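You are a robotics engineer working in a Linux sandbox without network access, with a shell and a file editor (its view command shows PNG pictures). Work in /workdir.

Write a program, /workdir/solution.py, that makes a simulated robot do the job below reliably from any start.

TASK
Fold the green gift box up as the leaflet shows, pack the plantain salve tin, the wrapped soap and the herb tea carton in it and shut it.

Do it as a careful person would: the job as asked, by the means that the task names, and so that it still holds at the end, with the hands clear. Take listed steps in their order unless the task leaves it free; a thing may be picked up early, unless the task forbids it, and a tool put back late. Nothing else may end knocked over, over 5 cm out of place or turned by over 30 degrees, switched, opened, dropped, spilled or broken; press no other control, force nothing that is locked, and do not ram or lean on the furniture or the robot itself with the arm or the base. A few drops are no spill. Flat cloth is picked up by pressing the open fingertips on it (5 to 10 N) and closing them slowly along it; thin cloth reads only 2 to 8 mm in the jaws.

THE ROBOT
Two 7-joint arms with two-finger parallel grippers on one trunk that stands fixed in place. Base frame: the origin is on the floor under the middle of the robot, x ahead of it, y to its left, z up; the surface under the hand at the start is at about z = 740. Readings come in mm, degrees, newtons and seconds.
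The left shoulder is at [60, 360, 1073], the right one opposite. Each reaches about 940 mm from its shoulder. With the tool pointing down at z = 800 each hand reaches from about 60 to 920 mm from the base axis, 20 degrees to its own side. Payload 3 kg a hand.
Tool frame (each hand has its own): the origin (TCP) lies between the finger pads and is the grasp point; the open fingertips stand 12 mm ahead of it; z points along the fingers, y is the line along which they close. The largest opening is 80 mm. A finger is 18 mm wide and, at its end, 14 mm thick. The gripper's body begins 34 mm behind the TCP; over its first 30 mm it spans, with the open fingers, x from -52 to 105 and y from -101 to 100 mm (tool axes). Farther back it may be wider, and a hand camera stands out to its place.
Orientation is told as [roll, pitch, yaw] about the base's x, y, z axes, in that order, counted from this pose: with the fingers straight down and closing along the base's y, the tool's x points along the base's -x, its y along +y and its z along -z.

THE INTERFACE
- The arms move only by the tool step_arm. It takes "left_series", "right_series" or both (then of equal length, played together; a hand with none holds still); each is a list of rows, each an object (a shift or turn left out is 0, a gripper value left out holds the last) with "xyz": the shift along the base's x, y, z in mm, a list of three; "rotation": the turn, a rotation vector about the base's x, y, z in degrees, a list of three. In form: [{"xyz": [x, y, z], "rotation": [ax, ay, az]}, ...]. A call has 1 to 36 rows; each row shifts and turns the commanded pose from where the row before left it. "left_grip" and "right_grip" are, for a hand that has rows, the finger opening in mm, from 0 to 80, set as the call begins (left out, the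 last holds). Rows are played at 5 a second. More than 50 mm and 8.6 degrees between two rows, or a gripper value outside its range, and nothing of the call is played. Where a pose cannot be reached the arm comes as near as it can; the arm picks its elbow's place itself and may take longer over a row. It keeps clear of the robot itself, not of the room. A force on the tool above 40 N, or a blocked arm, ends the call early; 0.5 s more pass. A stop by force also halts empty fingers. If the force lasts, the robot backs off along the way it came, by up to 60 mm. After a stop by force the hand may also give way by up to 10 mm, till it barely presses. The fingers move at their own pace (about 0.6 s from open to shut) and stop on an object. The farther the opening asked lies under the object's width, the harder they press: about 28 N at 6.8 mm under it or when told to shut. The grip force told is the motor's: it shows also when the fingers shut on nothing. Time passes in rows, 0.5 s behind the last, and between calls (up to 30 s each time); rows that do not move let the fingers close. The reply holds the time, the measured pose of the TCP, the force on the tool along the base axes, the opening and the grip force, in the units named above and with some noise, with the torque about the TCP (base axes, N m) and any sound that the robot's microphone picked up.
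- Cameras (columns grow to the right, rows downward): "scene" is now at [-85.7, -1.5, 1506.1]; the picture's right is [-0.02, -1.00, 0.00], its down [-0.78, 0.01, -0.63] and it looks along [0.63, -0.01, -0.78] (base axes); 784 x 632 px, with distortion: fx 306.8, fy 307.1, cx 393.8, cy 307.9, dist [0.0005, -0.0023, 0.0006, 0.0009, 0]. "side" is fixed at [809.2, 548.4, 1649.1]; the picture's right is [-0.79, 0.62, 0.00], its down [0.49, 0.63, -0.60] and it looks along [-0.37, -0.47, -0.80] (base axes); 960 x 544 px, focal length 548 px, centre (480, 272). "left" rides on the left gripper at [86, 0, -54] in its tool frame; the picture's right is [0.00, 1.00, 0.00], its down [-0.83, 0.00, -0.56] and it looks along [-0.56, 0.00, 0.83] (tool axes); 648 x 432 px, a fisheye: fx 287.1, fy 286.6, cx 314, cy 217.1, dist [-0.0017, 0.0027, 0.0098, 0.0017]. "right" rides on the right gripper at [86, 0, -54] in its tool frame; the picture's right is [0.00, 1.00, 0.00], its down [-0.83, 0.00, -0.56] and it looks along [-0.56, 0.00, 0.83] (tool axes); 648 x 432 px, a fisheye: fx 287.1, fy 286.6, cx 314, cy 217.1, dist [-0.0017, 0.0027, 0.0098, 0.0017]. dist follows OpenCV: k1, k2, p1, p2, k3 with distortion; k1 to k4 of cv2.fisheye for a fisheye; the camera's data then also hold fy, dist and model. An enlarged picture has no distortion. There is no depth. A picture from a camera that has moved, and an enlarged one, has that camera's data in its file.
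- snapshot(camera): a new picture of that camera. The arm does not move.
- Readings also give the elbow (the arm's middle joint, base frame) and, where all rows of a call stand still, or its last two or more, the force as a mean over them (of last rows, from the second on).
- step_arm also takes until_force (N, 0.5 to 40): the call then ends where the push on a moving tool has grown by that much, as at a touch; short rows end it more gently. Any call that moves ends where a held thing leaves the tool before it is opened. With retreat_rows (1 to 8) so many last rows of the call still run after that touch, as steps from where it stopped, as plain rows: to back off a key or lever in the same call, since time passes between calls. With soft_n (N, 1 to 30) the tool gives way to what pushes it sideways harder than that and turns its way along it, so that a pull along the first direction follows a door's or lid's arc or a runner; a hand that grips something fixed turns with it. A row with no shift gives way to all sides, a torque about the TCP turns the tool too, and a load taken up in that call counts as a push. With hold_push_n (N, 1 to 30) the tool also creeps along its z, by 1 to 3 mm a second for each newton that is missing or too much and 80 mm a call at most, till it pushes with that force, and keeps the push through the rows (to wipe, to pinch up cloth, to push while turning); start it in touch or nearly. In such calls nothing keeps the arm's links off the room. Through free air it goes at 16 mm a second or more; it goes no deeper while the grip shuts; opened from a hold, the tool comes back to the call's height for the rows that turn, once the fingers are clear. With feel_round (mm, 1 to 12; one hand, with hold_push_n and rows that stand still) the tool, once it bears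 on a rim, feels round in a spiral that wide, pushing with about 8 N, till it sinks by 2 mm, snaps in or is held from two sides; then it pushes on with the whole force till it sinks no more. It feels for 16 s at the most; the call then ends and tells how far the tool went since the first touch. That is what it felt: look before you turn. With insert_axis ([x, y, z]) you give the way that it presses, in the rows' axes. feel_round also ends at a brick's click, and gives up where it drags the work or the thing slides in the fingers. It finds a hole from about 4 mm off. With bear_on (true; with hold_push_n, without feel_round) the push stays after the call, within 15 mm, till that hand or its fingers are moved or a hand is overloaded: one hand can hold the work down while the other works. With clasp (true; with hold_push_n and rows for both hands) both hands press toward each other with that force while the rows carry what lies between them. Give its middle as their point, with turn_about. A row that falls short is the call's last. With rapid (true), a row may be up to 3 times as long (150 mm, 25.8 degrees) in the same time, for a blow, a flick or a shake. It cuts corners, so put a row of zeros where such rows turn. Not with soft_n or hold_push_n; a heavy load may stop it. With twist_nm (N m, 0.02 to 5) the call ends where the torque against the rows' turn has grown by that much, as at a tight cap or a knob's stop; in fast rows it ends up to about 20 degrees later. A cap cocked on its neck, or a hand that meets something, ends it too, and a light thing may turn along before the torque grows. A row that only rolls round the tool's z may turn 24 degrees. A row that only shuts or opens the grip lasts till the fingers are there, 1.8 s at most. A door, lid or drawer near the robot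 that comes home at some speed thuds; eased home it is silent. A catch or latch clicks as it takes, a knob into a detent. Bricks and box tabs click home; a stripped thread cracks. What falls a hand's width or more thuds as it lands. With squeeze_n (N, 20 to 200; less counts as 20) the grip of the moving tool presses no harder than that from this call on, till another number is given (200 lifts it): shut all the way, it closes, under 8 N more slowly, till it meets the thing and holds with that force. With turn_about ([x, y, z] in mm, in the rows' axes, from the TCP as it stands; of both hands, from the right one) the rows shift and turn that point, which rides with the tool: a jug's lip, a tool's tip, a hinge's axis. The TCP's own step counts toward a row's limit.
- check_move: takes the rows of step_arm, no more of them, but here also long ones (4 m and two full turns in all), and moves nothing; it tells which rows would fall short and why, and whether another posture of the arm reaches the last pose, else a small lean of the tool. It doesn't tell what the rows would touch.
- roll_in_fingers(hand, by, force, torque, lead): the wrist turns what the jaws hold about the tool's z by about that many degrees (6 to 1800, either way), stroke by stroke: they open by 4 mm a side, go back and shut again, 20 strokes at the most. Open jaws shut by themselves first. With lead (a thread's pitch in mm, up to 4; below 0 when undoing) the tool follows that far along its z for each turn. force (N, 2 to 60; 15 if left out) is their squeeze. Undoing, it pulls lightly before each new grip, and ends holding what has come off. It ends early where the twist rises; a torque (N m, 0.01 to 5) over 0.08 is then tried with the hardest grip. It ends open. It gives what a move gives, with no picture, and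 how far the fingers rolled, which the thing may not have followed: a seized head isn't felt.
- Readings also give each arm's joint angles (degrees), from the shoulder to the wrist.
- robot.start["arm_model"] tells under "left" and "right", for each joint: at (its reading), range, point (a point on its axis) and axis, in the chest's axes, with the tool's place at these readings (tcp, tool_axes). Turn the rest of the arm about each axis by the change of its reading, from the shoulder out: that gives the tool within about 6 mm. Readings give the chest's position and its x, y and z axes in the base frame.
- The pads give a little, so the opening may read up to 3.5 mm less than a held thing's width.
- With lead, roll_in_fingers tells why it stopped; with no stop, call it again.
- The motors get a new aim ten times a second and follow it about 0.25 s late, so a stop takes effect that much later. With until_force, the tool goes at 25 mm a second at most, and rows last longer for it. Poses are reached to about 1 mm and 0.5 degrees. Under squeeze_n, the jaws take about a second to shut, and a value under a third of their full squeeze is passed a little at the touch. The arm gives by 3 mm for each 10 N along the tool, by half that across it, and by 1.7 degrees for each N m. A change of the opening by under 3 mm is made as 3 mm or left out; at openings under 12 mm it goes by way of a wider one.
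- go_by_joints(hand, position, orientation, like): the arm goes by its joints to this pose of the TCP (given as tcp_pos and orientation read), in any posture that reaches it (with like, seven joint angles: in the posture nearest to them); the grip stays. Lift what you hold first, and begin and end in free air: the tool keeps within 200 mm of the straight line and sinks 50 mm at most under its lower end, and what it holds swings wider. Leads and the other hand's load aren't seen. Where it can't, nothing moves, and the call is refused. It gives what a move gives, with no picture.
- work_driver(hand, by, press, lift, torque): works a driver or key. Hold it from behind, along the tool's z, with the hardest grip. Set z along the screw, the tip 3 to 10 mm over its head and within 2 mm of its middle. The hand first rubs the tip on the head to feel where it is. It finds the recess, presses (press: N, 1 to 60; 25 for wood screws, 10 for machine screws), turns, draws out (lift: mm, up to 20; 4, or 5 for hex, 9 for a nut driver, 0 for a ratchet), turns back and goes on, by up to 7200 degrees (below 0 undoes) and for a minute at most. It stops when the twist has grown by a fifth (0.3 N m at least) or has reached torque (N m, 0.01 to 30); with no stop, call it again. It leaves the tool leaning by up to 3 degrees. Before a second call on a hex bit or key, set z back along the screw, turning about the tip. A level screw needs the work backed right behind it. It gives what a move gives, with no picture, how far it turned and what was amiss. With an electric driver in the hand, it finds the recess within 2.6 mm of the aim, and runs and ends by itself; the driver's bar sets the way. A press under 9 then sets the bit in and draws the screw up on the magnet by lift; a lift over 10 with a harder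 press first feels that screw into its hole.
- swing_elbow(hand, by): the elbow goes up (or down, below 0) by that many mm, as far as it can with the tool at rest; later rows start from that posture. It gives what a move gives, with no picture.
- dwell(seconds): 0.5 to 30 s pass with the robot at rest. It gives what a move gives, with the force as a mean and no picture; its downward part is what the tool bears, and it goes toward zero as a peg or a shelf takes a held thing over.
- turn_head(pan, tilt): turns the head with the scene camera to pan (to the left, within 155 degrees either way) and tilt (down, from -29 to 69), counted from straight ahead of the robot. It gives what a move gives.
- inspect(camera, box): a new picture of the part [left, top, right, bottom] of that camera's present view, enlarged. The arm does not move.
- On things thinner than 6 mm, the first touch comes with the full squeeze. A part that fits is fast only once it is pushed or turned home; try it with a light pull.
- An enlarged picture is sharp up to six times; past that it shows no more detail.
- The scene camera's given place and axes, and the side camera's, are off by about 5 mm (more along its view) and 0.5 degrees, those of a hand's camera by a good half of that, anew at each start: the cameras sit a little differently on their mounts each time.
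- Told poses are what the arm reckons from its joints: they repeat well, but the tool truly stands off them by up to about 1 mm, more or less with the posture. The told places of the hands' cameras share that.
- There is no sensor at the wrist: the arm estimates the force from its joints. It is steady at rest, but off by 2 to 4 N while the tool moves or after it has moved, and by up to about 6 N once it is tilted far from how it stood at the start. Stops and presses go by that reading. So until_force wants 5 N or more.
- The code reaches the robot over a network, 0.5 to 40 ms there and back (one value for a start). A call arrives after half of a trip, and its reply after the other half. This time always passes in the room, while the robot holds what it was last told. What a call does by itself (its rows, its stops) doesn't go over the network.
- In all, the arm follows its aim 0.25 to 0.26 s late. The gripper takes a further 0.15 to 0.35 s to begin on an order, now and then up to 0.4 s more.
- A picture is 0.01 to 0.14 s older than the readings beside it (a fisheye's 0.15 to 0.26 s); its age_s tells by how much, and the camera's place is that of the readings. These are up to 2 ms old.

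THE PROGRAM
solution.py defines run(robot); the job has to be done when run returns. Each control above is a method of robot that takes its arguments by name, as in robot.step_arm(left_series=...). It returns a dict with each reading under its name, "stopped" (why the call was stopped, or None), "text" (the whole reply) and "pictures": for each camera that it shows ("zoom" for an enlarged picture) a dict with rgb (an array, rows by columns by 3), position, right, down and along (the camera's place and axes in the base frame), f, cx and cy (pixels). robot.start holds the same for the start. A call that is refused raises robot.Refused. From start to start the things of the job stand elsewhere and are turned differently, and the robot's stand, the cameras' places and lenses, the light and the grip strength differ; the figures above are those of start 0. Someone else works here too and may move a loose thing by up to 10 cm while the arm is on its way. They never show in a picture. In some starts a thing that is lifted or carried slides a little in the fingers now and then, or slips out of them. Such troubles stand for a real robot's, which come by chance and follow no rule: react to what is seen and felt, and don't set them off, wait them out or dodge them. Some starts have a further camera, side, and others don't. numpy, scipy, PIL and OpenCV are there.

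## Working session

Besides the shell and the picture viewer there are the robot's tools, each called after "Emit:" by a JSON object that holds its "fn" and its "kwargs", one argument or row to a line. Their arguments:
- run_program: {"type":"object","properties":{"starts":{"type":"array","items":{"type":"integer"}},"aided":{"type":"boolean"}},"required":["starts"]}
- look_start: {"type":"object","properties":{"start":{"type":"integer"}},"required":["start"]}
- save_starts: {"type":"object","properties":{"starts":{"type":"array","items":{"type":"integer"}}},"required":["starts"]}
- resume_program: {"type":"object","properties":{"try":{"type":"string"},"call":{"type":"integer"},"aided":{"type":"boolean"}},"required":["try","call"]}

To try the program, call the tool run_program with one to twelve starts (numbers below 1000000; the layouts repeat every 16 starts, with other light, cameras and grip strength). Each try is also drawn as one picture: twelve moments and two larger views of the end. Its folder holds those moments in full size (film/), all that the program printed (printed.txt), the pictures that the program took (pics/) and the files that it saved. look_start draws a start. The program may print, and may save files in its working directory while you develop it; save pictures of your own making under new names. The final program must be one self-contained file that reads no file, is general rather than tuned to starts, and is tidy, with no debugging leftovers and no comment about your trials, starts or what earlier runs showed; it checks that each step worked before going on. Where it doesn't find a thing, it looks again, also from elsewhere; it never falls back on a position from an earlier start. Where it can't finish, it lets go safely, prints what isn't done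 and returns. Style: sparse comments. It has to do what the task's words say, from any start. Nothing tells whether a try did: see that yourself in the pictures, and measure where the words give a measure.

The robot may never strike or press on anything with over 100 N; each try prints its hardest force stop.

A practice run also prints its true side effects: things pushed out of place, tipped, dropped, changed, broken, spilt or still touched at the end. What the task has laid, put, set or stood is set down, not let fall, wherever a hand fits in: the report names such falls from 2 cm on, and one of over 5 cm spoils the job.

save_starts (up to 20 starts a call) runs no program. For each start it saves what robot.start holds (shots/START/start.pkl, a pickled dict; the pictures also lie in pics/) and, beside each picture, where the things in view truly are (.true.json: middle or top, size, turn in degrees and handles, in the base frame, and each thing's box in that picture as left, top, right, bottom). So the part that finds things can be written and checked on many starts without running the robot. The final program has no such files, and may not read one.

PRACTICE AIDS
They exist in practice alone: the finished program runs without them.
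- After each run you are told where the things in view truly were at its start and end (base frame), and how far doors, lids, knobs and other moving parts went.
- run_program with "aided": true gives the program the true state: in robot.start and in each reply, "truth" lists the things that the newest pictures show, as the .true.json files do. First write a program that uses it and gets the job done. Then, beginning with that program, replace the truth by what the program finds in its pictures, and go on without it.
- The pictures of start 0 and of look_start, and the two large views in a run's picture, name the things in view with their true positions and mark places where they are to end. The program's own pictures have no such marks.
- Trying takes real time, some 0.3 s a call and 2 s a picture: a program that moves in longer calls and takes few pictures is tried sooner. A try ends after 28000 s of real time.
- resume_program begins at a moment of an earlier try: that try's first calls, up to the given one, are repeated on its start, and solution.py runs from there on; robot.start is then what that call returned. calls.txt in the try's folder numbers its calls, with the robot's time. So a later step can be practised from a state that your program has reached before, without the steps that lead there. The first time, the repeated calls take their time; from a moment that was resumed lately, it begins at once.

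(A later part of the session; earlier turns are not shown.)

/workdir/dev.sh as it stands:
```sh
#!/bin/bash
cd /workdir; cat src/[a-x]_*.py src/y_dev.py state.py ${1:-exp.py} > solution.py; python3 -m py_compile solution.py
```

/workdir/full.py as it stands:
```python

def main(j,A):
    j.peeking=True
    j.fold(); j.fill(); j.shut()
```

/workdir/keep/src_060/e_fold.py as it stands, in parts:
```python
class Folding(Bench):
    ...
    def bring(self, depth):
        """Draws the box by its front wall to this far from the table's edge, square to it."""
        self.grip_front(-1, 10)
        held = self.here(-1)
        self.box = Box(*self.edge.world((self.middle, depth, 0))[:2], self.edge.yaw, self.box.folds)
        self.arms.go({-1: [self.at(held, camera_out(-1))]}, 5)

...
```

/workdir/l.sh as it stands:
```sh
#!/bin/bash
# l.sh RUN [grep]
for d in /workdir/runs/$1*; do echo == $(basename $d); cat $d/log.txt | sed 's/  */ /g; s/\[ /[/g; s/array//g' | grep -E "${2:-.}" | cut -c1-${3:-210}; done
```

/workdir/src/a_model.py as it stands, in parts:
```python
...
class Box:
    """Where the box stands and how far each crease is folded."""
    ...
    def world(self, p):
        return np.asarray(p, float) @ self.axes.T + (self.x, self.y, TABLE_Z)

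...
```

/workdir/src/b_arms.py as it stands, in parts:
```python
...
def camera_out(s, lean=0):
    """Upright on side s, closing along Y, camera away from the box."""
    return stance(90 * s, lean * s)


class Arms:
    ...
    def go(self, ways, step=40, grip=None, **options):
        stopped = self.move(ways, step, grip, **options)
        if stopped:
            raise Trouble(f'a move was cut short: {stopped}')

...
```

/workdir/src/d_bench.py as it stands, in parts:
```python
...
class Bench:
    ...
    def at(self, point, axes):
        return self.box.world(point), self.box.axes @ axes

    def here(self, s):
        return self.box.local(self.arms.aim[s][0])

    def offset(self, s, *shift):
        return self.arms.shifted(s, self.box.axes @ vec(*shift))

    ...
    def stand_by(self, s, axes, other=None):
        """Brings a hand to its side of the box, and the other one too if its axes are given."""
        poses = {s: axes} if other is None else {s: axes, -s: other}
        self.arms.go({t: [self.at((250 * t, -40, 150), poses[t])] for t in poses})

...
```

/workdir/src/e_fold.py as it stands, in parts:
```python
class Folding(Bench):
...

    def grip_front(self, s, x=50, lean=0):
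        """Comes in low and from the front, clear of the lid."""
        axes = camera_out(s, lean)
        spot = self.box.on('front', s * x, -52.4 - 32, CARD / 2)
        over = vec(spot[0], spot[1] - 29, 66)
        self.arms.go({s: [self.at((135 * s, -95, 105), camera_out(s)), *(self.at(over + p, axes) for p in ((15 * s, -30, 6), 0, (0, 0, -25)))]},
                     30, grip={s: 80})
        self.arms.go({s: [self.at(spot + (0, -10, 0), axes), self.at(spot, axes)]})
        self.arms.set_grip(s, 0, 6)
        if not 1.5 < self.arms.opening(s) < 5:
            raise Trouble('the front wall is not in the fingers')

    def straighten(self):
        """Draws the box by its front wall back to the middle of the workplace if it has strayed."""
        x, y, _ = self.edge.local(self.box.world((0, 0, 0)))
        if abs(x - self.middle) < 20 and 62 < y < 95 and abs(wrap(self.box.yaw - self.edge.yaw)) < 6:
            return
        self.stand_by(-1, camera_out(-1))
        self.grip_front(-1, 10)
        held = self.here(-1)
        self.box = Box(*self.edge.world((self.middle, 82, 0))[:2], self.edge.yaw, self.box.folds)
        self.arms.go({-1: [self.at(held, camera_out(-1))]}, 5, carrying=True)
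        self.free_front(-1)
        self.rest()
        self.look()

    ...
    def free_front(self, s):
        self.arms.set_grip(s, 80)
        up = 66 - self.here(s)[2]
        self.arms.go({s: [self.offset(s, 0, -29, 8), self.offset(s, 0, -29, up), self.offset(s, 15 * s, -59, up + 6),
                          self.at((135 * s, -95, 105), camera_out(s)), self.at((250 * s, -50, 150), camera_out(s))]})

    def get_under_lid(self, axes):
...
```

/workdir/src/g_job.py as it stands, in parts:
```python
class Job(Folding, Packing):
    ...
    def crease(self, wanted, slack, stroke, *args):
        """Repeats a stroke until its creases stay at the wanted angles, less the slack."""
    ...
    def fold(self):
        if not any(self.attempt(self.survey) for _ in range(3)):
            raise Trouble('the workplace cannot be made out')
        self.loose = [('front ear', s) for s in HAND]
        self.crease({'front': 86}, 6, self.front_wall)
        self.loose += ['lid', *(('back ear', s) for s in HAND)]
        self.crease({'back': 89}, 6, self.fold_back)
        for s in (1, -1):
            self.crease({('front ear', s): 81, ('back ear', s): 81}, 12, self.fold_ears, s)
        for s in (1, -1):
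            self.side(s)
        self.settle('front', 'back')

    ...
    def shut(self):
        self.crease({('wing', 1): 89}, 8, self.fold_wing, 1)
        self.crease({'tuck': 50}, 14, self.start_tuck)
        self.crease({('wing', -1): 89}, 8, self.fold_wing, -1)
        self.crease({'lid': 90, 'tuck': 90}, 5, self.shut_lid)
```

```bash
cd /workdir && python3 - <<'E'
import re
p='src/e_fold.py'; t=open(p).read()
t=t.replace("""        self.arms.go({s: [self.at((135 * s, -95, 105), camera_out(s)), *(self.at(over + p, axes) for p in ((15 * s, -30, 6), 0, (0, 0, -25)))]},
                     30, grip={s: 80})
""","""        self.arms.go({s: self.way_in(s) + [self.at(over + p, axes) for p in ((5 * s, -14, 4), 0, (0, 0, -25))]}, 30, grip={s: 80})
""")
t=t.replace("""        self.arms.go({s: [self.offset(s, 0, -29, 8), self.offset(s, 0, -29, up), self.offset(s, 15 * s, -59, up + 6),
                          self.at((135 * s, -95, 105), camera_out(s)), self.at((250 * s, -50, 150), camera_out(s))]})
""","""        self.arms.go({s: [self.offset(s, 0, -29, 8), self.offset(s, 0, -29, up), self.offset(s, 5 * s, -43, up + 4), *self.way_in(s)[::-1]]})
        self.stand_by(s, camera_out(s))
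""")
t=t.replace('''    def grip_front(self, s, x=50, lean=0):
        """Comes in low and from the front, clear of the lid."""
''','''    def way_in(self, s):
        """Low and along the front, clear of the lid."""
        return [self.at(p, camera_out(s)) for p in ((200 * s, -55, 85), (125 * s, -92, 72))]

    def grip_front(self, s, x=50, lean=0):
''')
t=t.replace("""        self.stand_by(-1, camera_out(-1))
        self.grip_front(-1, 10)
        held = self.here(-1)
        self.box = Box(*self.edge.world((self.middle, 82, 0))[:2], self.edge.yaw, self.box.folds)
        self.arms.go({-1: [self.at(held, camera_out(-1))]}, 5, carrying=True)
        self.free_front(-1)
""","""        s = 1 if self.box.folds['outer', -1] > 20 else -1
        self.stand_by(s, camera_out(s))
        self.grip_front(s, 10)
        held = self.here(s)
        self.box = Box(*self.edge.world((self.middle, 82, 0))[:2], self.edge.yaw, self.box.folds)
        self.arms.go({s: [self.at(held, camera_out(s))]}, 5, carrying=True)
        self.free_front(s)
""")
open(p,'w').write(t)
p='src/g_job.py'; t=open(p).read()
t=t.replace("""        self.crease({('wing', 1): 89}, 8, self.fold_wing, 1)
        self.crease({'tuck': 50}, 14, self.start_tuck)
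        self.crease({('wing', -1): 89}, 8, self.fold_wing, -1)
""","""        for s in (1, -1):
            self.crease({('wing', s): 89}, 8, self.fold_wing, s)
        self.crease({'tuck': 50}, 14, self.start_tuck)
""")
open(p,'w').write(t)
E
./dev.sh full.py && python3 dry.py "(335,-87.5,-49),(500,-90,0)" 2>&1 | grep -v shift | cut -c1-230
```

```text
== 335 -87.5 -49
IK left ('get_under_lid:763', 'grip_front:728', 'step_arm:1192') 17 jump 5 [341. 250. 837.] [ 22.  -7.  -1. 172.  -0.  14. -66.]
edge hit left ['press:595', 'step_arm:1192'] {'link': [-33.0, 34.0, 209.0]} tip [-34.  -4.  14.] d [ -0.  28. -12.]
edge hit right ['press:595', 'step_arm:1192'] {'link': [33.0, 34.0, 209.0]} tip [34. -4. 14.] d [ -0.  28. -12.]
IK left ('raise_side:842', 'grip_front:728', 'step_arm:1192') 17 jump 5 [341. 250. 837.] [ 22.  -7.  -1. 172.  -0.  14. -66.]
IK left ('raise_side:858', 'free_front:757', 'step_arm:1192') 7 jump 7 [319. 198. 828.] [ 15.  -5.  20. 172.   8.  12. -61.]
IK left ('hold_front:750', 'grip_front:728', 'step_arm:1192') 17 jump 5 [341. 250. 837.] [ 22.  -7.  -1. 172.  -0.  14. -66.]
edge hit right ['roll_side:876', 'step_arm:1192'] {'black': [98.0, 43.0, 147.0]} tip [113.  -9.  94.] d [-4.  0. -2.]
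edge hit right ['roll_side:884', 'step_arm:1192'] {'link': [74.0, 36.0, 193.0]} tip [ 90. -16.  18.] d [0. 4. 0.]
IK left ('roll_side:894', 'free_front:757', 'step_arm:1192') 8 jump 5 [319. 198. 828.] [ 31.  -4.   1. 172.   0.  12. -56.]
edge hit left ['roll_side:876', 'step_arm:1192'] {'black': [-98.0, 43.0, 147.0]} tip [-113.   -9.   94.] d [ 4. -0. -2.]
edge hit left ['roll_side:884', 'step_arm:1192'] {'link': [-74.0, 36.0, 193.0]} tip [-90. -16.  18.] d [-0.  4.  0.]
IK left ('hold_front:750', 'grip_front:728', 'step_arm:1192') 17 jump 5 [341. 250. 837.] [ 22.  -7.  -1. 172.  -0.  14. -66.]
edge hit right ['fold_wing:913', 'step_arm:1192'] {'body': [130.0, 43.0, 125.0]} tip [ 85.  43. 106.] d [-6.  0.  1.]
IK left ('fold_wing:920', 'free_front:757', 'step_arm:1192') 8 jump 6 [319. 198. 828.] [ 23.  -4.  10. 172.   4.  12. -58.]
edge hit right ['grip_front:728', 'step_arm:1192'] {'body': [84.0, -2.0, 127.0]} tip [ 98. -93.  72.] d [-28.  -1.  -0.]
edge hit left ['fold_wing:913', 'step_arm:1192'] {'body': [-130.0, 43.0, 125.0]} tip [-85.  43. 106.] d [6. 0. 1.]
edge hit right ['free_front:757', 'step_arm:1192'] {'body': [84.0, -2.0, 127.0]} tip [ 88. -93.  71.] d [37.  1.  1.]
IK left ('hold_front:750', 'grip_front:728', 'step_arm:1192') 17 jump 5 [341. 250. 837.] [ 22.  -7.  -1. 172.  -0.  14. -66.]
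edge hit left ['grip_front:728', 'step_arm:1192'] {'body': [-84.0, -6.0, 122.0]} tip [-97. -93.  71.] d [13. -1. -1.]
IK left ('start_tuck:936', 'free_front:757', 'step_arm:1192') 8 jump 5 [319. 198. 828.] [ 28.  -4.   5. 172.   2.  12. -57.]
edge hit right ['shut_lid:960', 'step_arm:1192'] {'body': [0.0, -6.0, 186.0]} tip [  0.  12. 138.] d [-0. -2. -4.]
== 500 -90 0
edge hit left ['press:595', 'step_arm:1192'] {'link': [-33.0, 34.0, 209.0]} tip [-34.  -4.  14.] d [  0.  28. -12.]
edge hit right ['press:595', 'step_arm:1192'] {'link': [33.0, 34.0, 209.0]} tip [34. -4. 14.] d [  0.  28. -12.]
edge hit right ['roll_side:876', 'step_arm:1192'] {'black': [98.0, 43.0, 147.0]} tip [113.  -9.  94.] d [-4.  0. -2.]
edge hit right ['roll_side:884', 'step_arm:1192'] {'link': [74.0, 36.0, 193.0]} tip [ 90. -16.  18.] d [0. 4. 0.]
edge hit left ['roll_side:876', 'step_arm:1192'] {'black': [-98.0, 43.0, 147.0]} tip [-113.   -9.   94.] d [ 4. -0. -2.]
edge hit left ['roll_side:884', 'step_arm:1192'] {'link': [-74.0, 36.0, 193.0]} tip [-90. -16.  18.] d [0. 4. 0.]
edge hit right ['fold_wing:913', 'step_arm:1192'] {'body': [130.0, 43.0, 125.0]} tip [ 84.  43. 106.] d [-6.  0.  1.]
edge hit right ['grip_front:728', 'step_arm:1192'] {'body': [84.0, -2.0, 127.0]} tip [ 98. -93.  72.] d [-28.  -1.  -0.]
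edge hit left ['fold_wing:913', 'step_arm:1192'] {'body': [-130.0, 43.0, 125.0]} tip [-84.  43. 106.] d [6. 0. 1.]
edge hit right ['free_front:757', 'step_arm:1192'] {'body': [84.0, -2.0, 127.0]} tip [ 88. -93.  71.] d [37.  1.  1.]
edge hit left ['grip_front:728', 'step_arm:1192'] {'body': [-84.0, -6.0, 122.0]} tip [-97. -93.  71.] d [13. -1. -1.]
edge hit right ['shut_lid:960', 'step_arm:1192'] {'body': [0.0, -6.0, 186.0]} tip [  0.  12. 138.] d [-0. -2. -4.]
```

```bash
cd /workdir && python3 - <<'E'
import re
p='src/e_fold.py'; t=open(p).read()
t=t.replace("""        return [self.at(p, camera_out(s)) for p in ((200 * s, -55, 85), (125 * s, -92, 72))]
""","""        return self.at((125 * s, -118, 74), camera_out(s, -10))
""")
t=t.replace("self.way_in(s) + [self.at(over + p, axes) for p in ((5 * s, -14, 4), 0, (0, 0, -25))]}","[self.way_in(s), *(self.at(over + p, axes) for p in ((0, -35, 4), 0, (0, 0, -25)))]}")
t=t.replace("self.offset(s, 5 * s, -43, up + 4), *self.way_in(s)[::-1]]","self.offset(s, 0, -64, up + 4), self.way_in(s)]")
open(p,'w').write(t)
E
./dev.sh full.py && python3 dry.py "(335,-87.5,-49),(335,-92,-80)" 2>&1 | grep -v shift | cut -c1-230
```

```text
== 335 -87.5 -49
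edge hit left ['press:595', 'step_arm:1192'] {'link': [-33.0, 34.0, 209.0]} tip [-34.  -4.  14.] d [ -0.  28. -12.]
edge hit right ['press:595', 'step_arm:1192'] {'link': [33.0, 34.0, 209.0]} tip [34. -4. 14.] d [ -0.  28. -12.]
edge hit right ['roll_side:876', 'step_arm:1192'] {'black': [98.0, 43.0, 147.0]} tip [113.  -9.  94.] d [-4.  0. -2.]
edge hit right ['roll_side:884', 'step_arm:1192'] {'link': [74.0, 36.0, 193.0]} tip [ 90. -16.  18.] d [0. 4. 0.]
edge hit left ['roll_side:876', 'step_arm:1192'] {'black': [-98.0, 43.0, 147.0]} tip [-113.   -9.   94.] d [ 4. -0. -2.]
edge hit left ['roll_side:884', 'step_arm:1192'] {'link': [-74.0, 36.0, 193.0]} tip [-90. -16.  18.] d [-0.  4.  0.]
edge hit right ['fold_wing:913', 'step_arm:1192'] {'body': [130.0, 43.0, 125.0]} tip [ 85.  43. 106.] d [-6.  0.  1.]
edge hit left ['fold_wing:913', 'step_arm:1192'] {'body': [-130.0, 43.0, 125.0]} tip [-85.  43. 106.] d [6. 0. 1.]
IK left ('hold_front:750', 'grip_front:728', 'step_arm:1192') 7 jump 21 [283. 147. 825.] [ 34.  -3.  12. 172.  14.   9. -55.]
edge hit left ['grip_front:728', 'step_arm:1192'] {'body': [-84.0, -5.0, 119.0]} tip [-50. -99.  68.] d [-0. 17. -2.]
IK left ('start_tuck:936', 'free_front:757', 'step_arm:1192') 8 jump 39 [283. 147. 825.] [ 35.  -3.  11. 172.  14.   9. -55.]
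edge hit right ['shut_lid:960', 'step_arm:1192'] {'body': [0.0, -6.0, 186.0]} tip [  0.  12. 138.] d [-0. -2. -4.]
== 335 -92 -80
IK left ('get_under_lid:763', 'grip_front:728', 'step_arm:1192') 4 jump 7 [332. 240. 848.] [ 19. -11.   5. 172. -16.  22. -53.]
IK left ('fold_back:786', 'get_under_lid:768', 'step_arm:1192') 4 jump 9 [334. 110. 859.] [142.  37. -85. 172. -20. -16.  -8.]
edge hit left ['press:595', 'step_arm:1192'] {'link': [-33.0, 34.0, 209.0]} tip [-34.  -4.  14.] d [  0.  28. -12.]
edge hit right ['press:595', 'step_arm:1192'] {'link': [33.0, 34.0, 209.0]} tip [34. -4. 14.] d [  0.  28. -12.]
IK left ('raise_side:842', 'grip_front:728', 'step_arm:1192') 4 jump 7 [332. 240. 848.] [ 19. -11.   5. 172. -16.  22. -53.]
IK left ('raise_side:858', 'free_front:757', 'step_arm:1192') 6 jump 6 [296. 204. 826.] [ 15.  -6.  19. 172. -19.  20. -39.]
IK left ('free_front:758', 'stand_by:602', 'step_arm:1192') 8 jump 11 [321. 229. 841.] [ 16. -10.  12. 172. -15.  21. -50.]
IK left ('hold_front:750', 'grip_front:728', 'step_arm:1192') 4 jump 7 [332. 240. 848.] [ 19. -11.   5. 172. -16.  22. -53.]
edge hit right ['roll_side:876', 'step_arm:1192'] {'black': [98.0, 43.0, 147.0]} tip [113.  -9.  94.] d [-4. -0. -2.]
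edge hit right ['roll_side:884', 'step_arm:1192'] {'link': [74.0, 36.0, 193.0]} tip [ 90. -16.  18.] d [-0.  4.  0.]
IK left ('roll_side:894', 'free_front:757', 'step_arm:1192') 20 jump 35 [296. 174. 824.] [ 40.  -4.  -2. 172.   4.  10. -57.]
IK left ('free_front:758', 'stand_by:602', 'step_arm:1192') 3 jump 10 [321. 229. 841.] [ 30.  -9.  -5. 172. -22.  22. -45.]
edge hit left ['roll_side:876', 'step_arm:1192'] {'black': [-98.0, 43.0, 147.0]} tip [-113.   -9.   94.] d [ 4. -0. -2.]
edge hit left ['roll_side:884', 'step_arm:1192'] {'link': [-74.0, 36.0, 193.0]} tip [-90. -16.  18.] d [-0.  4.  0.]
IK left ('hold_front:750', 'grip_front:728', 'step_arm:1192') 4 jump 7 [332. 240. 848.] [ 19. -11.   5. 172. -16.  22. -53.]
edge hit right ['fold_wing:913', 'step_arm:1192'] {'body': [130.0, 43.0, 125.0]} tip [ 84.  43. 106.] d [-6.  0.  1.]
IK left ('fold_wing:920', 'free_front:757', 'step_arm:1192') 3 jump 7 [296. 204. 826.] [ 24.  -6.   9. 172. -22.  20. -37.]
IK left ('free_front:758', 'stand_by:602', 'step_arm:1192') 6 jump 10 [321. 229. 841.] [ 24.  -9.   2. 172. -19.  21. -47.]
edge hit left ['fold_wing:913', 'step_arm:1192'] {'body': [-130.0, 43.0, 125.0]} tip [-84.  43. 106.] d [6. 0. 1.]
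IK left ('hold_front:750', 'grip_front:728', 'step_arm:1192') 4 jump 7 [332. 240. 848.] [ 19. -11.   5. 172. -16.  22. -53.]
edge hit left ['grip_front:728', 'step_arm:1192'] {'body': [-84.0, -5.0, 119.0]} tip [-50. -99.  68.] d [ 0. 18. -2.]
IK left ('start_tuck:936', 'free_front:757', 'step_arm:1192') 32 jump 38 [296. 182. 825.] [ 38.  -5.   2. 172.  13.   9. -65.]
IK left ('free_front:758', 'stand_by:602', 'step_arm:1192') 6 jump 10 [321. 229. 841.] [ 25.  -9.   2. 172. -20.  21. -47.]
edge hit right ['shut_lid:960', 'step_arm:1192'] {'body': [0.0, -6.0, 186.0]} tip [  0.  12. 138.] d [-0. -2. -4.]
```

```bash
cd /workdir && python3 - <<'E'
p='src/g_job.py'; t=open(p).read()
t=t.replace("""        for s in (1, -1):
            self.crease({('wing', s): 89}, 8, self.fold_wing, s)
        self.crease({'tuck': 50}, 14, self.start_tuck)
""","""        self.crease({('wing', 1): 89}, 8, self.fold_wing, 1)
        self.crease({'tuck': 50}, 14, self.start_tuck)
        self.crease({('wing', -1): 89}, 8, self.fold_wing, -1)
""")
open(p,'w').write(t)
p='src/e_fold.py'; t=open(p).read()
t=t.replace("""        if abs(x - self.middle) < 20 and 62 < y < 95 and abs""","""        depth = max(82, 445 - self.edge.x)
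        if abs(x - self.middle) < 20 and -20 < y - depth < 13 and abs""")
t=t.replace("self.edge.world((self.middle, 82, 0))","self.edge.world((self.middle, depth, 0))")
open(p,'w').write(t)
E
./dev.sh full.py && python3 dry.py "(335,-87.5,-49)," 2>&1 | grep -v shift | cut -c1-200
```

```text
== 335 -87.5 -49
edge hit left ['press:595', 'step_arm:1193'] {'link': [-33.0, 34.0, 209.0]} tip [-34.  -4.  14.] d [  0.  28. -12.]
edge hit right ['press:595', 'step_arm:1193'] {'link': [33.0, 34.0, 209.0]} tip [34. -4. 14.] d [ -0.  28. -12.]
edge hit right ['roll_side:877', 'step_arm:1193'] {'black': [98.0, 43.0, 147.0]} tip [113.  -9.  94.] d [-4.  0. -2.]
edge hit right ['roll_side:885', 'step_arm:1193'] {'link': [74.0, 36.0, 193.0]} tip [ 90. -16.  18.] d [0. 4. 0.]
edge hit left ['roll_side:877', 'step_arm:1193'] {'black': [-98.0, 43.0, 147.0]} tip [-113.   -9.   94.] d [ 4. -0. -2.]
edge hit left ['roll_side:885', 'step_arm:1193'] {'link': [-74.0, 36.0, 193.0]} tip [-90. -16.  18.] d [0. 4. 0.]
edge hit right ['fold_wing:914', 'step_arm:1193'] {'body': [130.0, 43.0, 125.0]} tip [ 85.  43. 106.] d [-6.  0.  1.]
edge hit right ['grip_front:729', 'step_arm:1193'] {'link': [8.0, -6.0, 186.0]} tip [ 10. -52.  34.] d [ 0. 10.  0.]
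edge hit left ['fold_wing:914', 'step_arm:1193'] {'body': [-130.0, 43.0, 125.0]} tip [-84.  43. 106.] d [6. 0. 1.]
edge hit right ['shut_lid:961', 'step_arm:1193'] {'body': [0.0, -6.0, 186.0]} tip [  0.  12. 138.] d [ 0. -2. -4.]
```

Emit:
{"fn": "run_program", "kwargs": {
  "starts": [2,11,12,3],
  "aided": true
}}

```text
start 2: the program ran to its end; ended at 319 s after 194 calls; force stops 1, the hardest at 40 N; side effects: none; picture: runs/061_start2/film.png
truly, at the start (base frame, mm): green gift box middle [501.0, 62.0, 741.0], turned -70.0 degrees; plantain salve tin middle [428.0, 348.0, 749.0], turned 88.0 degrees; green gift box inside top [505.0, 63.0, 743.0], turned -70.0 degrees; wrapped soap middle [782.0, 353.0, 749.0], turned -129.0 degrees; herb tea carton middle [710.0, -170.0, 749.0], turned 58.0 degrees; green gift box right inner wall middle [564.0, -112.0, 741.0], turned to 0.0 degrees (shut 90.0, open 0.0); green gift box right wall top middle [553.0, -82.0, 741.0], turned to 0.0 degrees (shut 90.0, open 0.0); green gift box right back ear middle [614.0, -17.0, 741.0], turned to 0.0 degrees (shut 90.0, open 0.0); green gift box right outer wall middle [543.0, -53.0, 741.0], turned to -0.0 degrees (shut 90.0, open 0.0); green gift box right lid wing middle [687.0, 21.0, 741.0], turned to 0.0 degrees (shut 90.0, open 0.0); green gift box right front ear middle [465.0, -71.0, 741.0], turned to -0.0 degrees (shut 90.0, open 0.0); gift box leaflet middle [889.0, 34.0, 873.0], turned -92.0 degrees; green gift box back wall middle [577.0, 90.0, 741.0], turned to -0.0 degrees (shut 90.0, open 0.0); green gift box left lid wing middle [617.0, 214.0, 741.0], turned to 0.0 degrees (shut 90.0, open 0.0); green gift box lid middle [652.0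, 117.0, 741.0], turned to -0.0 degrees (shut 90.0, open 0.0); green gift box left back ear middle [537.0, 195.0, 741.0], turned to 0.0 degrees (shut 90.0, open 0.0)
truly, at the end (base frame, mm): green gift box middle [430.0, 51.0, 742.0], turned -87.0 degrees; plantain salve tin middle [466.0, 380.0, 749.0], turned 88.0 degrees; green gift box inside top [434.0, 52.0, 743.0], turned -87.0 degrees; wrapped soap middle [665.0, 388.0, 749.0], turned -177.0 degrees; herb tea carton middle [532.0, -269.0, 749.0], turned 5.0 degrees; green gift box left inner wall middle [420.0, 236.0, 742.0], turned to 0.0 degrees (shut 90.0, open 0.0); green gift box left wall top middle [422.0, 205.0, 742.0], turned to 0.0 degrees (shut 90.0, open 0.0); green gift box left back ear middle [504.0, 168.0, 742.0], turned to 0.0 degrees (shut 90.0, open 0.0); green gift box left outer wall middle [424.0, 173.0, 742.0], turned to 0.0 degrees (shut 90.0, open 0.0); green gift box left front ear middle [367.0, 161.0, 768.0], turned to -7.0 degrees (shut 90.0, open 0.0); green gift box left lid wing middle [585.0, 162.0, 742.0], turned to 0.0 degrees (shut 90.0, open 0.0); green gift box right inner wall middle [439.0, -133.0, 742.0], turned to 0.0 degrees (shut 90.0, open 0.0); green gift box right wall top middle [438.0, -102.0, 742.0], turned to 0.0 degrees (shut 90.0, open 0.0); green gift box right outer wall middle [436.0, -70.0, 742.0], turned to 0.0 degrees (shut 90.0, open 0.0); green gift box right front ear middle [378.0, -64.0, 768.0], turned to -7.0 degrees (shut 90.0, open 0.0); green gift box right back ear middle [515.0, -57.0, 742.0], turned to 0.0 degrees (shut 90.0, open 0.0)
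truly, parts that move: green gift box right inner wall turns from 90 (shut) to 0 (open) degrees: 0 at the start, 0 to 0 on the way, 0 at the end; green gift box right wall top turns from 90 (shut) to 0 (open) degrees: 0 at the start, 0 to 0 on the way, 0 at the end; green gift box right back ear turns from 90 (shut) to 0 (open) degrees: 0 at the start, 0 to 0 on the way, 0 at the end; green gift box right outer wall turns from 90 (shut) to 0 (open) degrees: -0 at the start, -0 to -0 on the way, 0 at the end; green gift box right lid wing turns from 90 (shut) to 0 (open) degrees: 0 at the start, 0 to 0 on the way, 0 at the end; green gift box right front ear turns from 90 (shut) to 0 (open) degrees: -0 at the start, -18.5 to -0 on the way, -7 at the end; green gift box back wall turns from 90 (shut) to 0 (open) degrees: -0 at the start, -0 to -0 on the way, -0 at the end; green gift box left lid wing turns from 90 (shut) to 0 (open) degrees: 0 at the start, 0 to 0 on the way, 0 at the end
front_wall does not leave the card folded ['fold:1132', 'crease:1105']

start 11: the program ran to its end; ended at 342 s after 203 calls; force stops 10, the hardest at 82 N; side effects: none; picture: runs/061_start11/film.png
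truly, at the start (base frame, mm): green gift box middle [458.0, -167.0, 741.0], turned 46.0 degrees; plantain salve tin middle [545.0, 318.0, 749.0], turned 81.0 degrees; green gift box inside top [455.0, -164.0, 743.0], turned 46.0 degrees; wrapped soap middle [504.0, 183.0, 749.0], turned -126.0 degrees; herb tea carton middle [500.0, -400.0, 749.0], turned 24.0 degrees; green gift box left front ear middle [436.0, -303.0, 741.0], turned to -0.0 degrees (shut 90.0, open 0.0); green gift box front wall middle [515.0, -223.0, 741.0], turned to -0.0 degrees (shut 90.0, open 0.0); green gift box right inner wall middle [587.0, -34.0, 741.0], turned to 0.0 degrees (shut 90.0, open 0.0); green gift box left outer wall middle [372.0, -254.0, 741.0], turned to -0.0 degrees (shut 90.0, open 0.0); green gift box right wall top middle [565.0, -57.0, 741.0], turned to 0.0 degrees (shut 90.0, open 0.0); green gift box right back ear middle [480.0, -30.0, 741.0], turned to 0.0 degrees (shut 90.0, open 0.0); green gift box left wall top middle [350.0, -277.0, 741.0], turned to 0.0 degrees (shut 90.0, open 0.0); green gift box right lid wing middle [414.0, 19.0, 741.0], turned to 0.0 degrees (shut 90.0, open 0.0); green gift box right front ear middle [593.0, -142.0, 741.0], turned to -0.0 degrees (shut 90.0, open 0.0); green gift box left inner wall middle [328.0, -299.0, 741.0], turned to 0.0 degrees (shut 90.0, open 0.0); green gift box right outer wall middle [543.0, -80.0, 741.0], turned to -0.0 degrees (shut 90.0, open 0.0)
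truly, at the end (base frame, mm): green gift box middle [517.0, -21.0, 742.0], turned -92.0 degrees; plantain salve tin middle [545.0, 318.0, 749.0], turned 81.0 degrees; green gift box inside top [521.0, -22.0, 743.0], turned -92.0 degrees; wrapped soap middle [656.0, 307.0, 749.0], turned 179.0 degrees; herb tea carton middle [480.0, -425.0, 749.0], turned -3.0 degrees; green gift box right inner wall middle [511.0, -206.0, 742.0], turned to 0.0 degrees (shut 90.0, open 0.0); green gift box right wall top middle [512.0, -175.0, 742.0], turned to -0.0 degrees (shut 90.0, open 0.0); green gift box left inner wall middle [524.0, 164.0, 742.0], turned to 0.0 degrees (shut 90.0, open 0.0); green gift box right front ear middle [457.0, -132.0, 768.0], turned to -0.7 degrees (shut 90.0, open 0.0); green gift box right outer wall middle [513.0, -143.0, 742.0], turned to 0.0 degrees (shut 90.0, open 0.0); green gift box left wall top middle [523.0, 132.0, 742.0], turned to 0.0 degrees (shut 90.0, open 0.0); green gift box right back ear middle [593.0, -137.0, 742.0], turned to 0.1 degrees (shut 90.0, open 0.0); green gift box left front ear middle [465.0, 93.0, 768.0], turned to -0.7 degrees (shut 90.0, open 0.0); green gift box left outer wall middle [522.0, 100.0, 742.0], turned to 0.0 degrees (shut 90.0, open 0.0); green gift box right lid wing middle [674.0, -130.0, 742.0], turned to 0.1 degrees (shut 90.0, open 0.0); green gift box left back ear middle [601.0, 88.0, 742.0], turned to 0.0 degrees (shut 90.0, open 0.0)
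truly, parts that move: green gift box left front ear turns from 90 (shut) to 0 (open) degrees: -0 at the start, -11.7 to -0 on the way, -0.7 at the end; green gift box front wall turns from 90 (shut) to 0 (open) degrees: -0 at the start, -0 to 140.4 on the way, 82.8 at the end; green gift box right inner wall turns from 90 (shut) to 0 (open) degrees: 0 at the start, 0 to 0 on the way, 0 at the end; green gift box left outer wall turns from 90 (shut) to 0 (open) degrees: -0 at the start, -0 to 0.3 on the way, 0 at the end; green gift box right wall top turns from 90 (shut) to 0 (open) degrees: 0 at the start, 0 to 0 on the way, -0 at the end; green gift box right back ear turns from 90 (shut) to 0 (open) degrees: 0 at the start, 0 to 0.1 on the way, 0.1 at the end; green gift box left wall top turns from 90 (shut) to 0 (open) degrees: 0 at the start, 0 to 0 on the way, 0 at the end; green gift box right lid wing turns from 90 (shut) to 0 (open) degrees: 0 at the start, 0 to 0.1 on the way, 0.1 at the end
front_wall does not leave the card folded ['fold:1132', 'crease:1105']

start 12: the program ran to its end; ended at 1180 s after 681 calls; force stops 6, the hardest at 46 N; side effects: none; picture: runs/061_start12/film.png
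truly, at the start (base frame, mm): green gift box middle [707.0, -9.0, 741.0], turned 63.0 degrees; plantain salve tin middle [510.0, 262.0, 749.0], turned -156.0 degrees; green gift box inside top [703.0, -7.0, 743.0], turned 63.0 degrees; wrapped soap middle [648.0, 229.0, 749.0], turned -41.0 degrees; herb tea carton middle [570.0, -288.0, 749.0], turned 111.0 degrees; green gift box right lid wing middle [611.0, 156.0, 741.0], turned to 0.0 degrees (shut 90.0, open 0.0); green gift box right back ear middle [688.0, 128.0, 741.0], turned to 0.0 degrees (shut 90.0, open 0.0); green gift box left inner wall middle [622.0, -174.0, 741.0], turned to 0.0 degrees (shut 90.0, open 0.0); green gift box left wall top middle [636.0, -146.0, 741.0], turned to 0.0 degrees (shut 90.0, open 0.0); green gift box tuck flap middle [497.0, 99.0, 741.0], turned to -0.0 degrees (shut 90.0, open 0.0); green gift box left outer wall middle [651.0, -117.0, 741.0], turned to -0.0 degrees (shut 90.0, open 0.0); green gift box left front ear middle [726.0, -146.0, 741.0], turned to -0.0 degrees (shut 90.0, open 0.0); green gift box lid middle [564.0, 65.0, 741.0], turned to -0.0 degrees (shut 90.0, open 0.0); green gift box right inner wall middle [791.0, 156.0, 741.0], turned to 0.0 degrees (shut 90.0, open 0.0); green gift box right wall top middle [777.0, 128.0, 741.0], turned to 0.0 degrees (shut 90.0, open 0.0); green gift box left back ear middle [584.0, -73.0, 741.0], turned to 0.0 degrees (shut 90.0, open 0.0)
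truly, at the end (base frame, mm): green gift box middle [802.0, 77.0, 741.0], turned -116.0 degrees; plantain salve tin middle [815.0, 65.0, 752.0], turned 178.0 degrees; green gift box inside top [805.0, 76.0, 743.0], turned -116.0 degrees; wrapped soap middle [832.0, 127.0, 752.0], turned -19.0 degrees; herb tea carton middle [776.0, 20.0, 752.0], turned -26.0 degrees; green gift box tuck flap middle [762.0, 97.0, 868.0], turned to 50.1 degrees (shut 90.0, open 0.0)
truly, parts that move: green gift box right lid wing turns from 90 (shut) to 0 (open) degrees: 0 at the start, 0 to 151.1 on the way, 89.8 at the end; green gift box right back ear turns from 90 (shut) to 0 (open) degrees: 0 at the start, -32.9 to 138.4 on the way, 89.4 at the end; green gift box left inner wall turns from 90 (shut) to 0 (open) degrees: 0 at the start, 0 to 108.1 on the way, 91.2 at the end; green gift box left wall top turns from 90 (shut) to 0 (open) degrees: 0 at the start, 0 to 99.4 on the way, 88.1 at the end; green gift box tuck flap turns from 90 (shut) to 0 (open) degrees: -0 at the start, -0 to 89.6 on the way, 50.1 at the end; green gift box left outer wall turns from 90 (shut) to 0 (open) degrees: -0 at the start, -0.3 to 90.4 on the way, 89.5 at the end; green gift box left front ear turns from 90 (shut) to 0 (open) degrees: -0 at the start, -14.7 to 132.9 on the way, 89.4 at the end; green gift box lid turns from 90 (shut) to 0 (open) degrees: -0 at the start, -2.7 to 77.4 on the way, 45.6 at the end
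shut_lid does not leave the card folded ['shut:1165', 'crease:1105']

start 3: the program ran to its end; ended at 848 s after 543 calls; force stops 3, the hardest at 83 N; side effects: none; picture: runs/061_start3/film.png
truly, at the start (base frame, mm): green gift box middle [644.0, 37.0, 741.0], turned 161.0 degrees; plantain salve tin middle [717.0, 247.0, 749.0], turned -151.0 degrees; green gift box inside top [643.0, 34.0, 743.0], turned 161.0 degrees; wrapped soap middle [510.0, 221.0, 749.0], turned 127.0 degrees; herb tea carton middle [749.0, -297.0, 749.0], turned 168.0 degrees; green gift box tuck flap middle [567.0, -186.0, 741.0], turned to -0.0 degrees (shut 90.0, open 0.0); green gift box right front ear middle [564.0, 150.0, 741.0], turned to -0.0 degrees (shut 90.0, open 0.0); green gift box lid middle [592.0, -114.0, 741.0], turned to -0.0 degrees (shut 90.0, open 0.0); green gift box left lid wing middle [688.0, -149.0, 741.0], turned to 0.0 degrees (shut 90.0, open 0.0); green gift box right inner wall middle [470.0, 98.0, 741.0], turned to 0.0 degrees (shut 90.0, open 0.0); green gift box right wall top middle [499.0, 88.0, 741.0], turned to 0.0 degrees (shut 90.0, open 0.0); green gift box right outer wall middle [529.0, 78.0, 741.0], turned to -0.0 degrees (shut 90.0, open 0.0); green gift box right lid wing middle [494.0, -81.0, 741.0], turned to 0.0 degrees (shut 90.0, open 0.0); green gift box back wall middle [618.0, -39.0, 741.0], turned to -0.0 degrees (shut 90.0, open 0.0); green gift box left back ear middle [725.0, -75.0, 741.0], turned to 0.0 degrees (shut 90.0, open 0.0); green gift box front wall middle [671.0, 113.0, 741.0], turned to 0.0 degrees (shut 90.0, open 0.0)
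truly, at the end (base frame, mm): green gift box middle [582.0, 49.0, 741.0], turned -82.0 degrees; plantain salve tin middle [722.0, 324.0, 749.0], turned -152.0 degrees; green gift box inside top [586.0, 50.0, 743.0], turned -82.0 degrees; wrapped soap middle [590.0, 111.0, 752.0], turned -172.0 degrees; herb tea carton middle [534.0, -62.0, 760.0], turned -180.0 degrees; green gift box left lid wing middle [600.0, 156.0, 846.0], turned to -1.0 degrees (shut 90.0, open 0.0); green gift box left wall top middle [569.0, 139.0, 798.0], turned to 92.7 degrees (shut 90.0, open 0.0); green gift box left outer wall middle [569.0, 142.0, 770.0], turned to 89.5 degrees (shut 90.0, open 0.0); green gift box left front ear middle [540.0, 134.0, 769.0], turned to 89.4 degrees (shut 90.0, open 0.0); green gift box left inner wall middle [570.0, 135.0, 770.0], turned to 86.6 degrees (shut 90.0, open 0.0); green gift box left back ear middle [599.0, 143.0, 769.0], turned to 89.4 degrees (shut 90.0, open 0.0); green gift box tuck flap middle [584.0, 50.0, 914.0], turned to -0.4 degrees (shut 90.0, open 0.0); green gift box lid middle [614.0, 54.0, 845.0], turned to 24.5 degrees (shut 90.0, open 0.0); green gift box right lid wing middle [629.0, -48.0, 846.0], turned to -0.5 degrees (shut 90.0, open 0.0); green gift box right wall top middle [595.0, -40.0, 798.0], turned to 92.2 degrees (shut 90.0, open 0.0); green gift box front wall middle [530.0, 42.0, 770.0], turned to 89.6 degrees (shut 90.0, open 0.0)
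truly, parts that move: green gift box tuck flap turns from 90 (shut) to 0 (open) degrees: -0 at the start, -7.2 to 0.1 on the way, -0.4 at the end; green gift box right front ear turns from 90 (shut) to 0 (open) degrees: -0 at the start, -16.2 to 133 on the way, 89.4 at the end; green gift box lid turns from 90 (shut) to 0 (open) degrees: -0 at the start, -0.1 to 64.6 on the way, 24.5 at the end; green gift box left lid wing turns from 90 (shut) to 0 (open) degrees: 0 at the start, -1 to 0.2 on the way, -1 at the end; green gift box right inner wall turns from 90 (shut) to 0 (open) degrees: 0 at the start, 0 to 109 on the way, 87.1 at the end; green gift box right wall top turns from 90 (shut) to 0 (open) degrees: 0 at the start, 0 to 93.1 on the way, 92.2 at the end; green gift box right outer wall turns from 90 (shut) to 0 (open) degrees: -0 at the start, -0 to 90.3 on the way, 89.5 at the end; green gift box right lid wing turns from 90 (shut) to 0 (open) degrees: 0 at the start, -1.1 to 9.5 on the way, -0.5 at the end
the carton does not get into the box ['fill:1159']
```

```bash
cd /workdir && ./l.sh 061_start2 . 190; ./l.sh 061_start11 . 190
```

```text
== 061_start2
[12] edge 350.3 -87.5 end 336.0 {'left': ([1.7, -0.3, 1.9, 0.4, -0. , 0. ]), 'right': ([-2.5, 0.9, 3.9, 0.3, 0.1, 0.2]), 'scene': ([-3.5, -5.7, 0.1, -0.3, 0.4, 0. ])}:
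[19.6] #7 Box(501.2,62.6,290.1) sh0.92 [0.2 0.6 0.1] front=-0 feL=0/-0 feR=-0/-0
 #12 left soap 0.83 [782.9 354.8] [0.9 1.8] 0 0
[31] held soap: l p[-175.5 361.3 8.5] e[0.2 -0.1 -0.5] F[0. 0.6 -1.3] g43.5
[42.3] #13 Box(501.1,62.6,290.1) sh0.92 [0.1 0.6 0.1] front=-0 feL=0/-0 feR=-0/-0
 #18 right carton 0.74 [711.9 -166.4] [1.9 3.6] -3 0
[54] held carton: r p[289.1 116.1 9.2] e[-0.6 -0. 0.2] F[-2.4 -1.8 -0.8] g40.5
[65.0] #19 Box(501.1,62.6,290.1) sh0.93 [0.1 0.6 0.1] front=-0 feL=0/-0 feR=-0/-0
 #24 left tin 0.73 [425.9 347.5] [-2.1 -0.5] 0 0
[74] held tin: l p[-293.4 27.4 9.2] e[0.1 0.2 0.2] F[0.7 -0.1 -0.2] g52.0
[84.2] #25 Box(501.1,62.6,290.1) sh0.92 [0.1 0.6 0.1] front=-0 feL=0/-0 feR=-0/-0
[94] slid: r p[85.9 -89.9 3.8] e[-0. 2.5 3.8] F[1.8 1.8 8.4] g0.0
[101.2] #29 Box(428.3,55.3,272.4) sh0.97 [0.3 0.3 0.4] front=-1 feL=1/0 feR=1
[108] slid: r p[107.7 33.9 3.5] e[-0.1 1.9 3.5] F[0.7 2. 5.4] g0.0
[114.7] #33 Box(422.1,52.3,272.5) sh0.97 [1.1 0.3 0.5] front=-1 feL=1/0 feR=1
[147] front held: r p[26.7 -22.3 28.7] e[-1.3 -2.6 3.9] F[3.6 -9.3 7.9] g0.0 front=142 feR=-15 feL=-15 box[1.4 1.8 1. ] yaw0.5 tilt0
[165] front: r p[454.1 37.9 240.1] e[-0.3 0.1 0.1] F[-1.8 -1.2 -1.1] g0.0 feL=-0 feR=-0 box[1.3 -0.2 2. ] yaw0.5 tilt0
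[167.2] #39 Box(422.6,51.9,272.6) sh0.98 [0.6 0.9 -0.4] front=58 feL=2/-0 feR=3/-0
[196] front held: r p[27.4 -22.4 28.5] e[-0.6 -2.7 3.7] F[1.7 -9.1 10.8] g0.0 feR=-18 feL=-18 box[0.9 1.4 1. ] yaw0.4 tilt0
[216] front: r p[453.8 37.1 240.6] e[-0.2 0. 0.6] F[-2.1 -1. -1.4] g0.0 feL=-6 feR=-6 box[0.9 0.4 2. ] yaw0.4 tilt0
[217.9] #42 Box(423.8,51.8,272.7) sh0.98 [0.8 0.8 -0.3] front=57 feL=3/-6 feR=5/-6
[247] front held: r p[27.7 -22.7 27.9] e[-0.3 -2.9 3.1] F[2.1 -8.2 10.1] g0.0 feR=-18 feL=-18 box[0.9 1.2 1. ] yaw0.3 tilt0
[265] front: r p[454.7 34.9 239.8] e[0.7 -0.1 -0.2] F[-2.7 -1.7 -2.6] g0.0 feL=-7 feR=-7 box[0.9 1.2 2. ] yaw0.3 tilt0
[267.3] #45 Box(424.9,51.7,272.7) sh0.96 [-0.1 0.7 -0.3] front=59 feL=3/-7 feR=5/-7
[287.0] ! ['front_wall:1126', 'fold_front:708'] stopped in row 21 (left hand): the force on the tool passed its limit at 40 N (the reading
[298] front held: r p[27.9 -21.7 26.8] e[-0.1 -2. 2. ] F[1.3 -6.1 8.5] g0.0 feR=-15 feL=-15 box[0.9 5. 1. ] yaw0.3 tilt0
[317] front: r p[454.3 33.7 240.2] e[0.5 0.2 0.2] F[-2.1 -0.6 -0.1] g0.0 feL=-7 feR=-7 box[0.9 5. 2. ] yaw0.3 tilt0
[319.1] #48 Box(430.4,51.9,273.0) sh0.98 [0.4 0.9 -0. ] front=61 feL=-0/-7 feR=-0/-7
front_wall does not leave the card folded ['fold:1132', 'crease:1105']
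[319] fail: l p[-344.7 67.7 239.5] e[0.3 0.1 -0.5] F[-1.4 -0.8 0.7] g79.6 q[-5 -15 0 148 0 47 -5]
[319] fail: r p[454.1 26.3 239.9] e[0.2 0.3 -0.1] F[-2.1 -0.7 -0.1] g0.0 q[-3 -15 -2 148 -1 47 -5]
== 061_start11
[12] edge 335.6 -93.5 end 516.0 {'left': ([0.5, -4.7, 4.3, -0. , 0.1, -0.2]), 'right': ([-1.8, 1.3, 2.1, -0.2, -0. , 0.1]), 'scene': ([2.3, -1.9, -9.5, 0.1, 0.1, 0.3])}:
[19.7] #7 Box(457.0,-166.4,45.7) sh0.89 [-1. 0.6 -0.3] front=0/-0 feL=-1/-0 feR=-1/-0
 #12 left soap 0.83 [506.7 185.8] [2.7 2.8] -4 0
[30] held soap: l p[282.9 209.7 9. ] e[-0.1 -0.1 0. ] F[0.7 0.6 1.5] g43.9
[41.8] #13 Box(456.9,-166.4,45.8) sh0.90 [-1.1 0.6 -0.2] front=0/-0 feL=-1/-0 feR=-1/-0
 #18 right carton 0.82 [502.6 -398.3] [2.6 1.7] 0 0
[51] held carton: r p[-138.2 -193.2 8.5] e[-0.3 -0.1 -0.5] F[1.3 -0.9 -1.4] g39.8
[61.2] #19 Box(456.9,-166.4,45.8) sh0.89 [-1.1 0.6 -0.2] front=0/-0 feL=-1/-0 feR=-1/-0
[70.1] ! ['attempt:1087', 'slide_blank:694'] stopped in row 9 (right hand): the force on the tool passed its limit at 40 N (the reading
[80] slid: r p[3.8 104.8 3.7] e[0.6 -2.8 3.7] F[0.2 -6.1 9.8] g0.0
[88.9] #23 Box(440.9,-60.1,-4.8) sh1.00 [-1.1 -0.1 0.2] front=0/0 feL=1/0 feR=-1/0
[100] slid: r p[-54.5 -34.4 3.7] e[1.8 -0.7 3.7] F[4.8 -2. 9.2] g0.7
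[108.4] #27 Box(424.7,-34.8,-49.8) sh0.96 [-0.3 0.2 0.2] front=-1/0 feL=2 feR=1/0
[118] slid: r p[25.9 -62.6 3.5] e[0.2 1.9 3.5] F[3.3 3.4 7. ] g0.0
[127.0] #31 Box(413.0,-5.9,-92.9) sh0.92 [-1. 0.1 0.1] front=0 feL=-0/0 feR=0/0
[134] slid: r p[104.2 33.5 3.8] e[-0. 0.9 3.8] F[3.2 3.8 6.9] g0.0
[140.6] #35 Box(408.9,-5.0,-93.3) sh0.95 [-1.1 0. -0.3] front=0 feL=-0/0 feR=0
[160.1] ! ['front_wall:1126', 'fold_front:708'] stopped in row 16 (left hand): the force on the tool passed its limit at 40 N (the reading
[173] front held: r p[28.7 -20.9 24.4] e[0.7 -1.2 -0.4] F[-1.1 -2.5 -1.6] g0.0 front=62 box[5. 54.5 2. ] yaw0.3 tilt0
[191] front: r p[391.1 93.2 240.2] e[0.7 -0.2 0.2] F[0. 1. -1.4] g0.0 box[5. 54.5 2. ] yaw0.3 tilt0
[193.8] #41 Box(461.8,-13.3,-92.9) sh0.95 [-1.2 -0.3 0.1] front=41 feL=-0/0 feR=8/0
[209.6] ! ['front_wall:1126', 'fold_front:707'] stopped in row 3 (right hand): the force on the tool passed its limit at 40 N (the reading
[211.9] ! ['front_wall:1126', 'fold_front:707'] stopped in row 2 (right hand): the force on the tool passed its limit at 40 N (the reading
[214.4] ! ['front_wall:1126', 'fold_front:707'] stopped in row 2 (right hand): the force on the tool passed its limit at 82 N (the reading
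[215.6] ! ['front_wall:1126', 'fold_front:707'] stopped in row 2 (right hand): the force on the tool passed its limit at 72 N (the reading
front_wall: a move was cut short: stopped in row 2 (right hand): the force on the tool passed its limit at 72 N (the readings are from after the stop); the commanded pose is now the measured
[230.4] #42 Box(463.5,-14.6,-92.9) sh0.96 [-0.5 -0.6 0.1] front=41 feL=-0/0 feR=11/0
[246.5] ! ['front_wall:1126', 'fold_front:707'] stopped in row 3 (right hand): the force on the tool passed its limit at 47 N (the reading
[249.1] ! ['front_wall:1126', 'fold_front:707'] stopped in row 2 (right hand): the force on the tool passed its limit at 77 N (the reading
[252.6] ! ['front_wall:1126', 'fold_front:708'] stopped in row 3 (right hand): the force on the tool passed its limit at 58 N (the reading
[267] front held: r p[28.1 -20.1 23.7] e[0.1 -0.4 -1.1] F[-1.9 -2. -2.6] g0.0 front=65 box[2.7 52.7 2. ] yaw0.9 tilt0
[286] front: r p[383.3 36.3 240.5] e[-0.7 0.2 0.5] F[-0.2 0.1 1. ] g0.0 box[2.7 52.7 1. ] yaw0.9 tilt0
[288.1] #45 Box(514.9,-20.3,-92.2) sh0.96 [-1.1 -0.3 -0.2] front=45 feL=-1/0 feR=7/0
[304.7] ! ['front_wall:1126', 'fold_front:707'] stopped in row 3 (right hand): the force on the tool passed its limit at 61 N (the reading
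[322] front held: r p[28.2 -21.9 28. ] e[0.2 -2.2 3.3] F[1.1 -7. 10.1] g0.0 front=140 feR=-12 feL=-12 box[1.5 4.1 1. ] yaw0.2 tilt0
[340] front: r p[381.1 -20.2 239.8] e[0.3 0.3 -0.2] F[-1.4 2.6 -1.3] g0.0 feR=-1 feL=-1 box[0.6 2.1 2. ] yaw0.2 tilt0
[342.4] #48 Box(516.0,-21.6,-92.1) sh0.97 [-1. -0.6 -0.1] front=53 feL=1/-1 feR=10/-1
front_wall does not leave the card folded ['fold:1132', 'crease:1105']
[342] fail: l p[-420.3 -51.5 239.7] e[-0.2 -0.4 -0.3] F[-0.4 0.4 1. ] g79.9 q[-5 -15 0 148 0 47 -6]
[342] fail: r p[379.7 -22.2 239.7] e[0.3 0.2 -0.3] F[-1.3 2.1 -0.6] g0.0 q[-4 -15 -2 148 0 47 -5]
```

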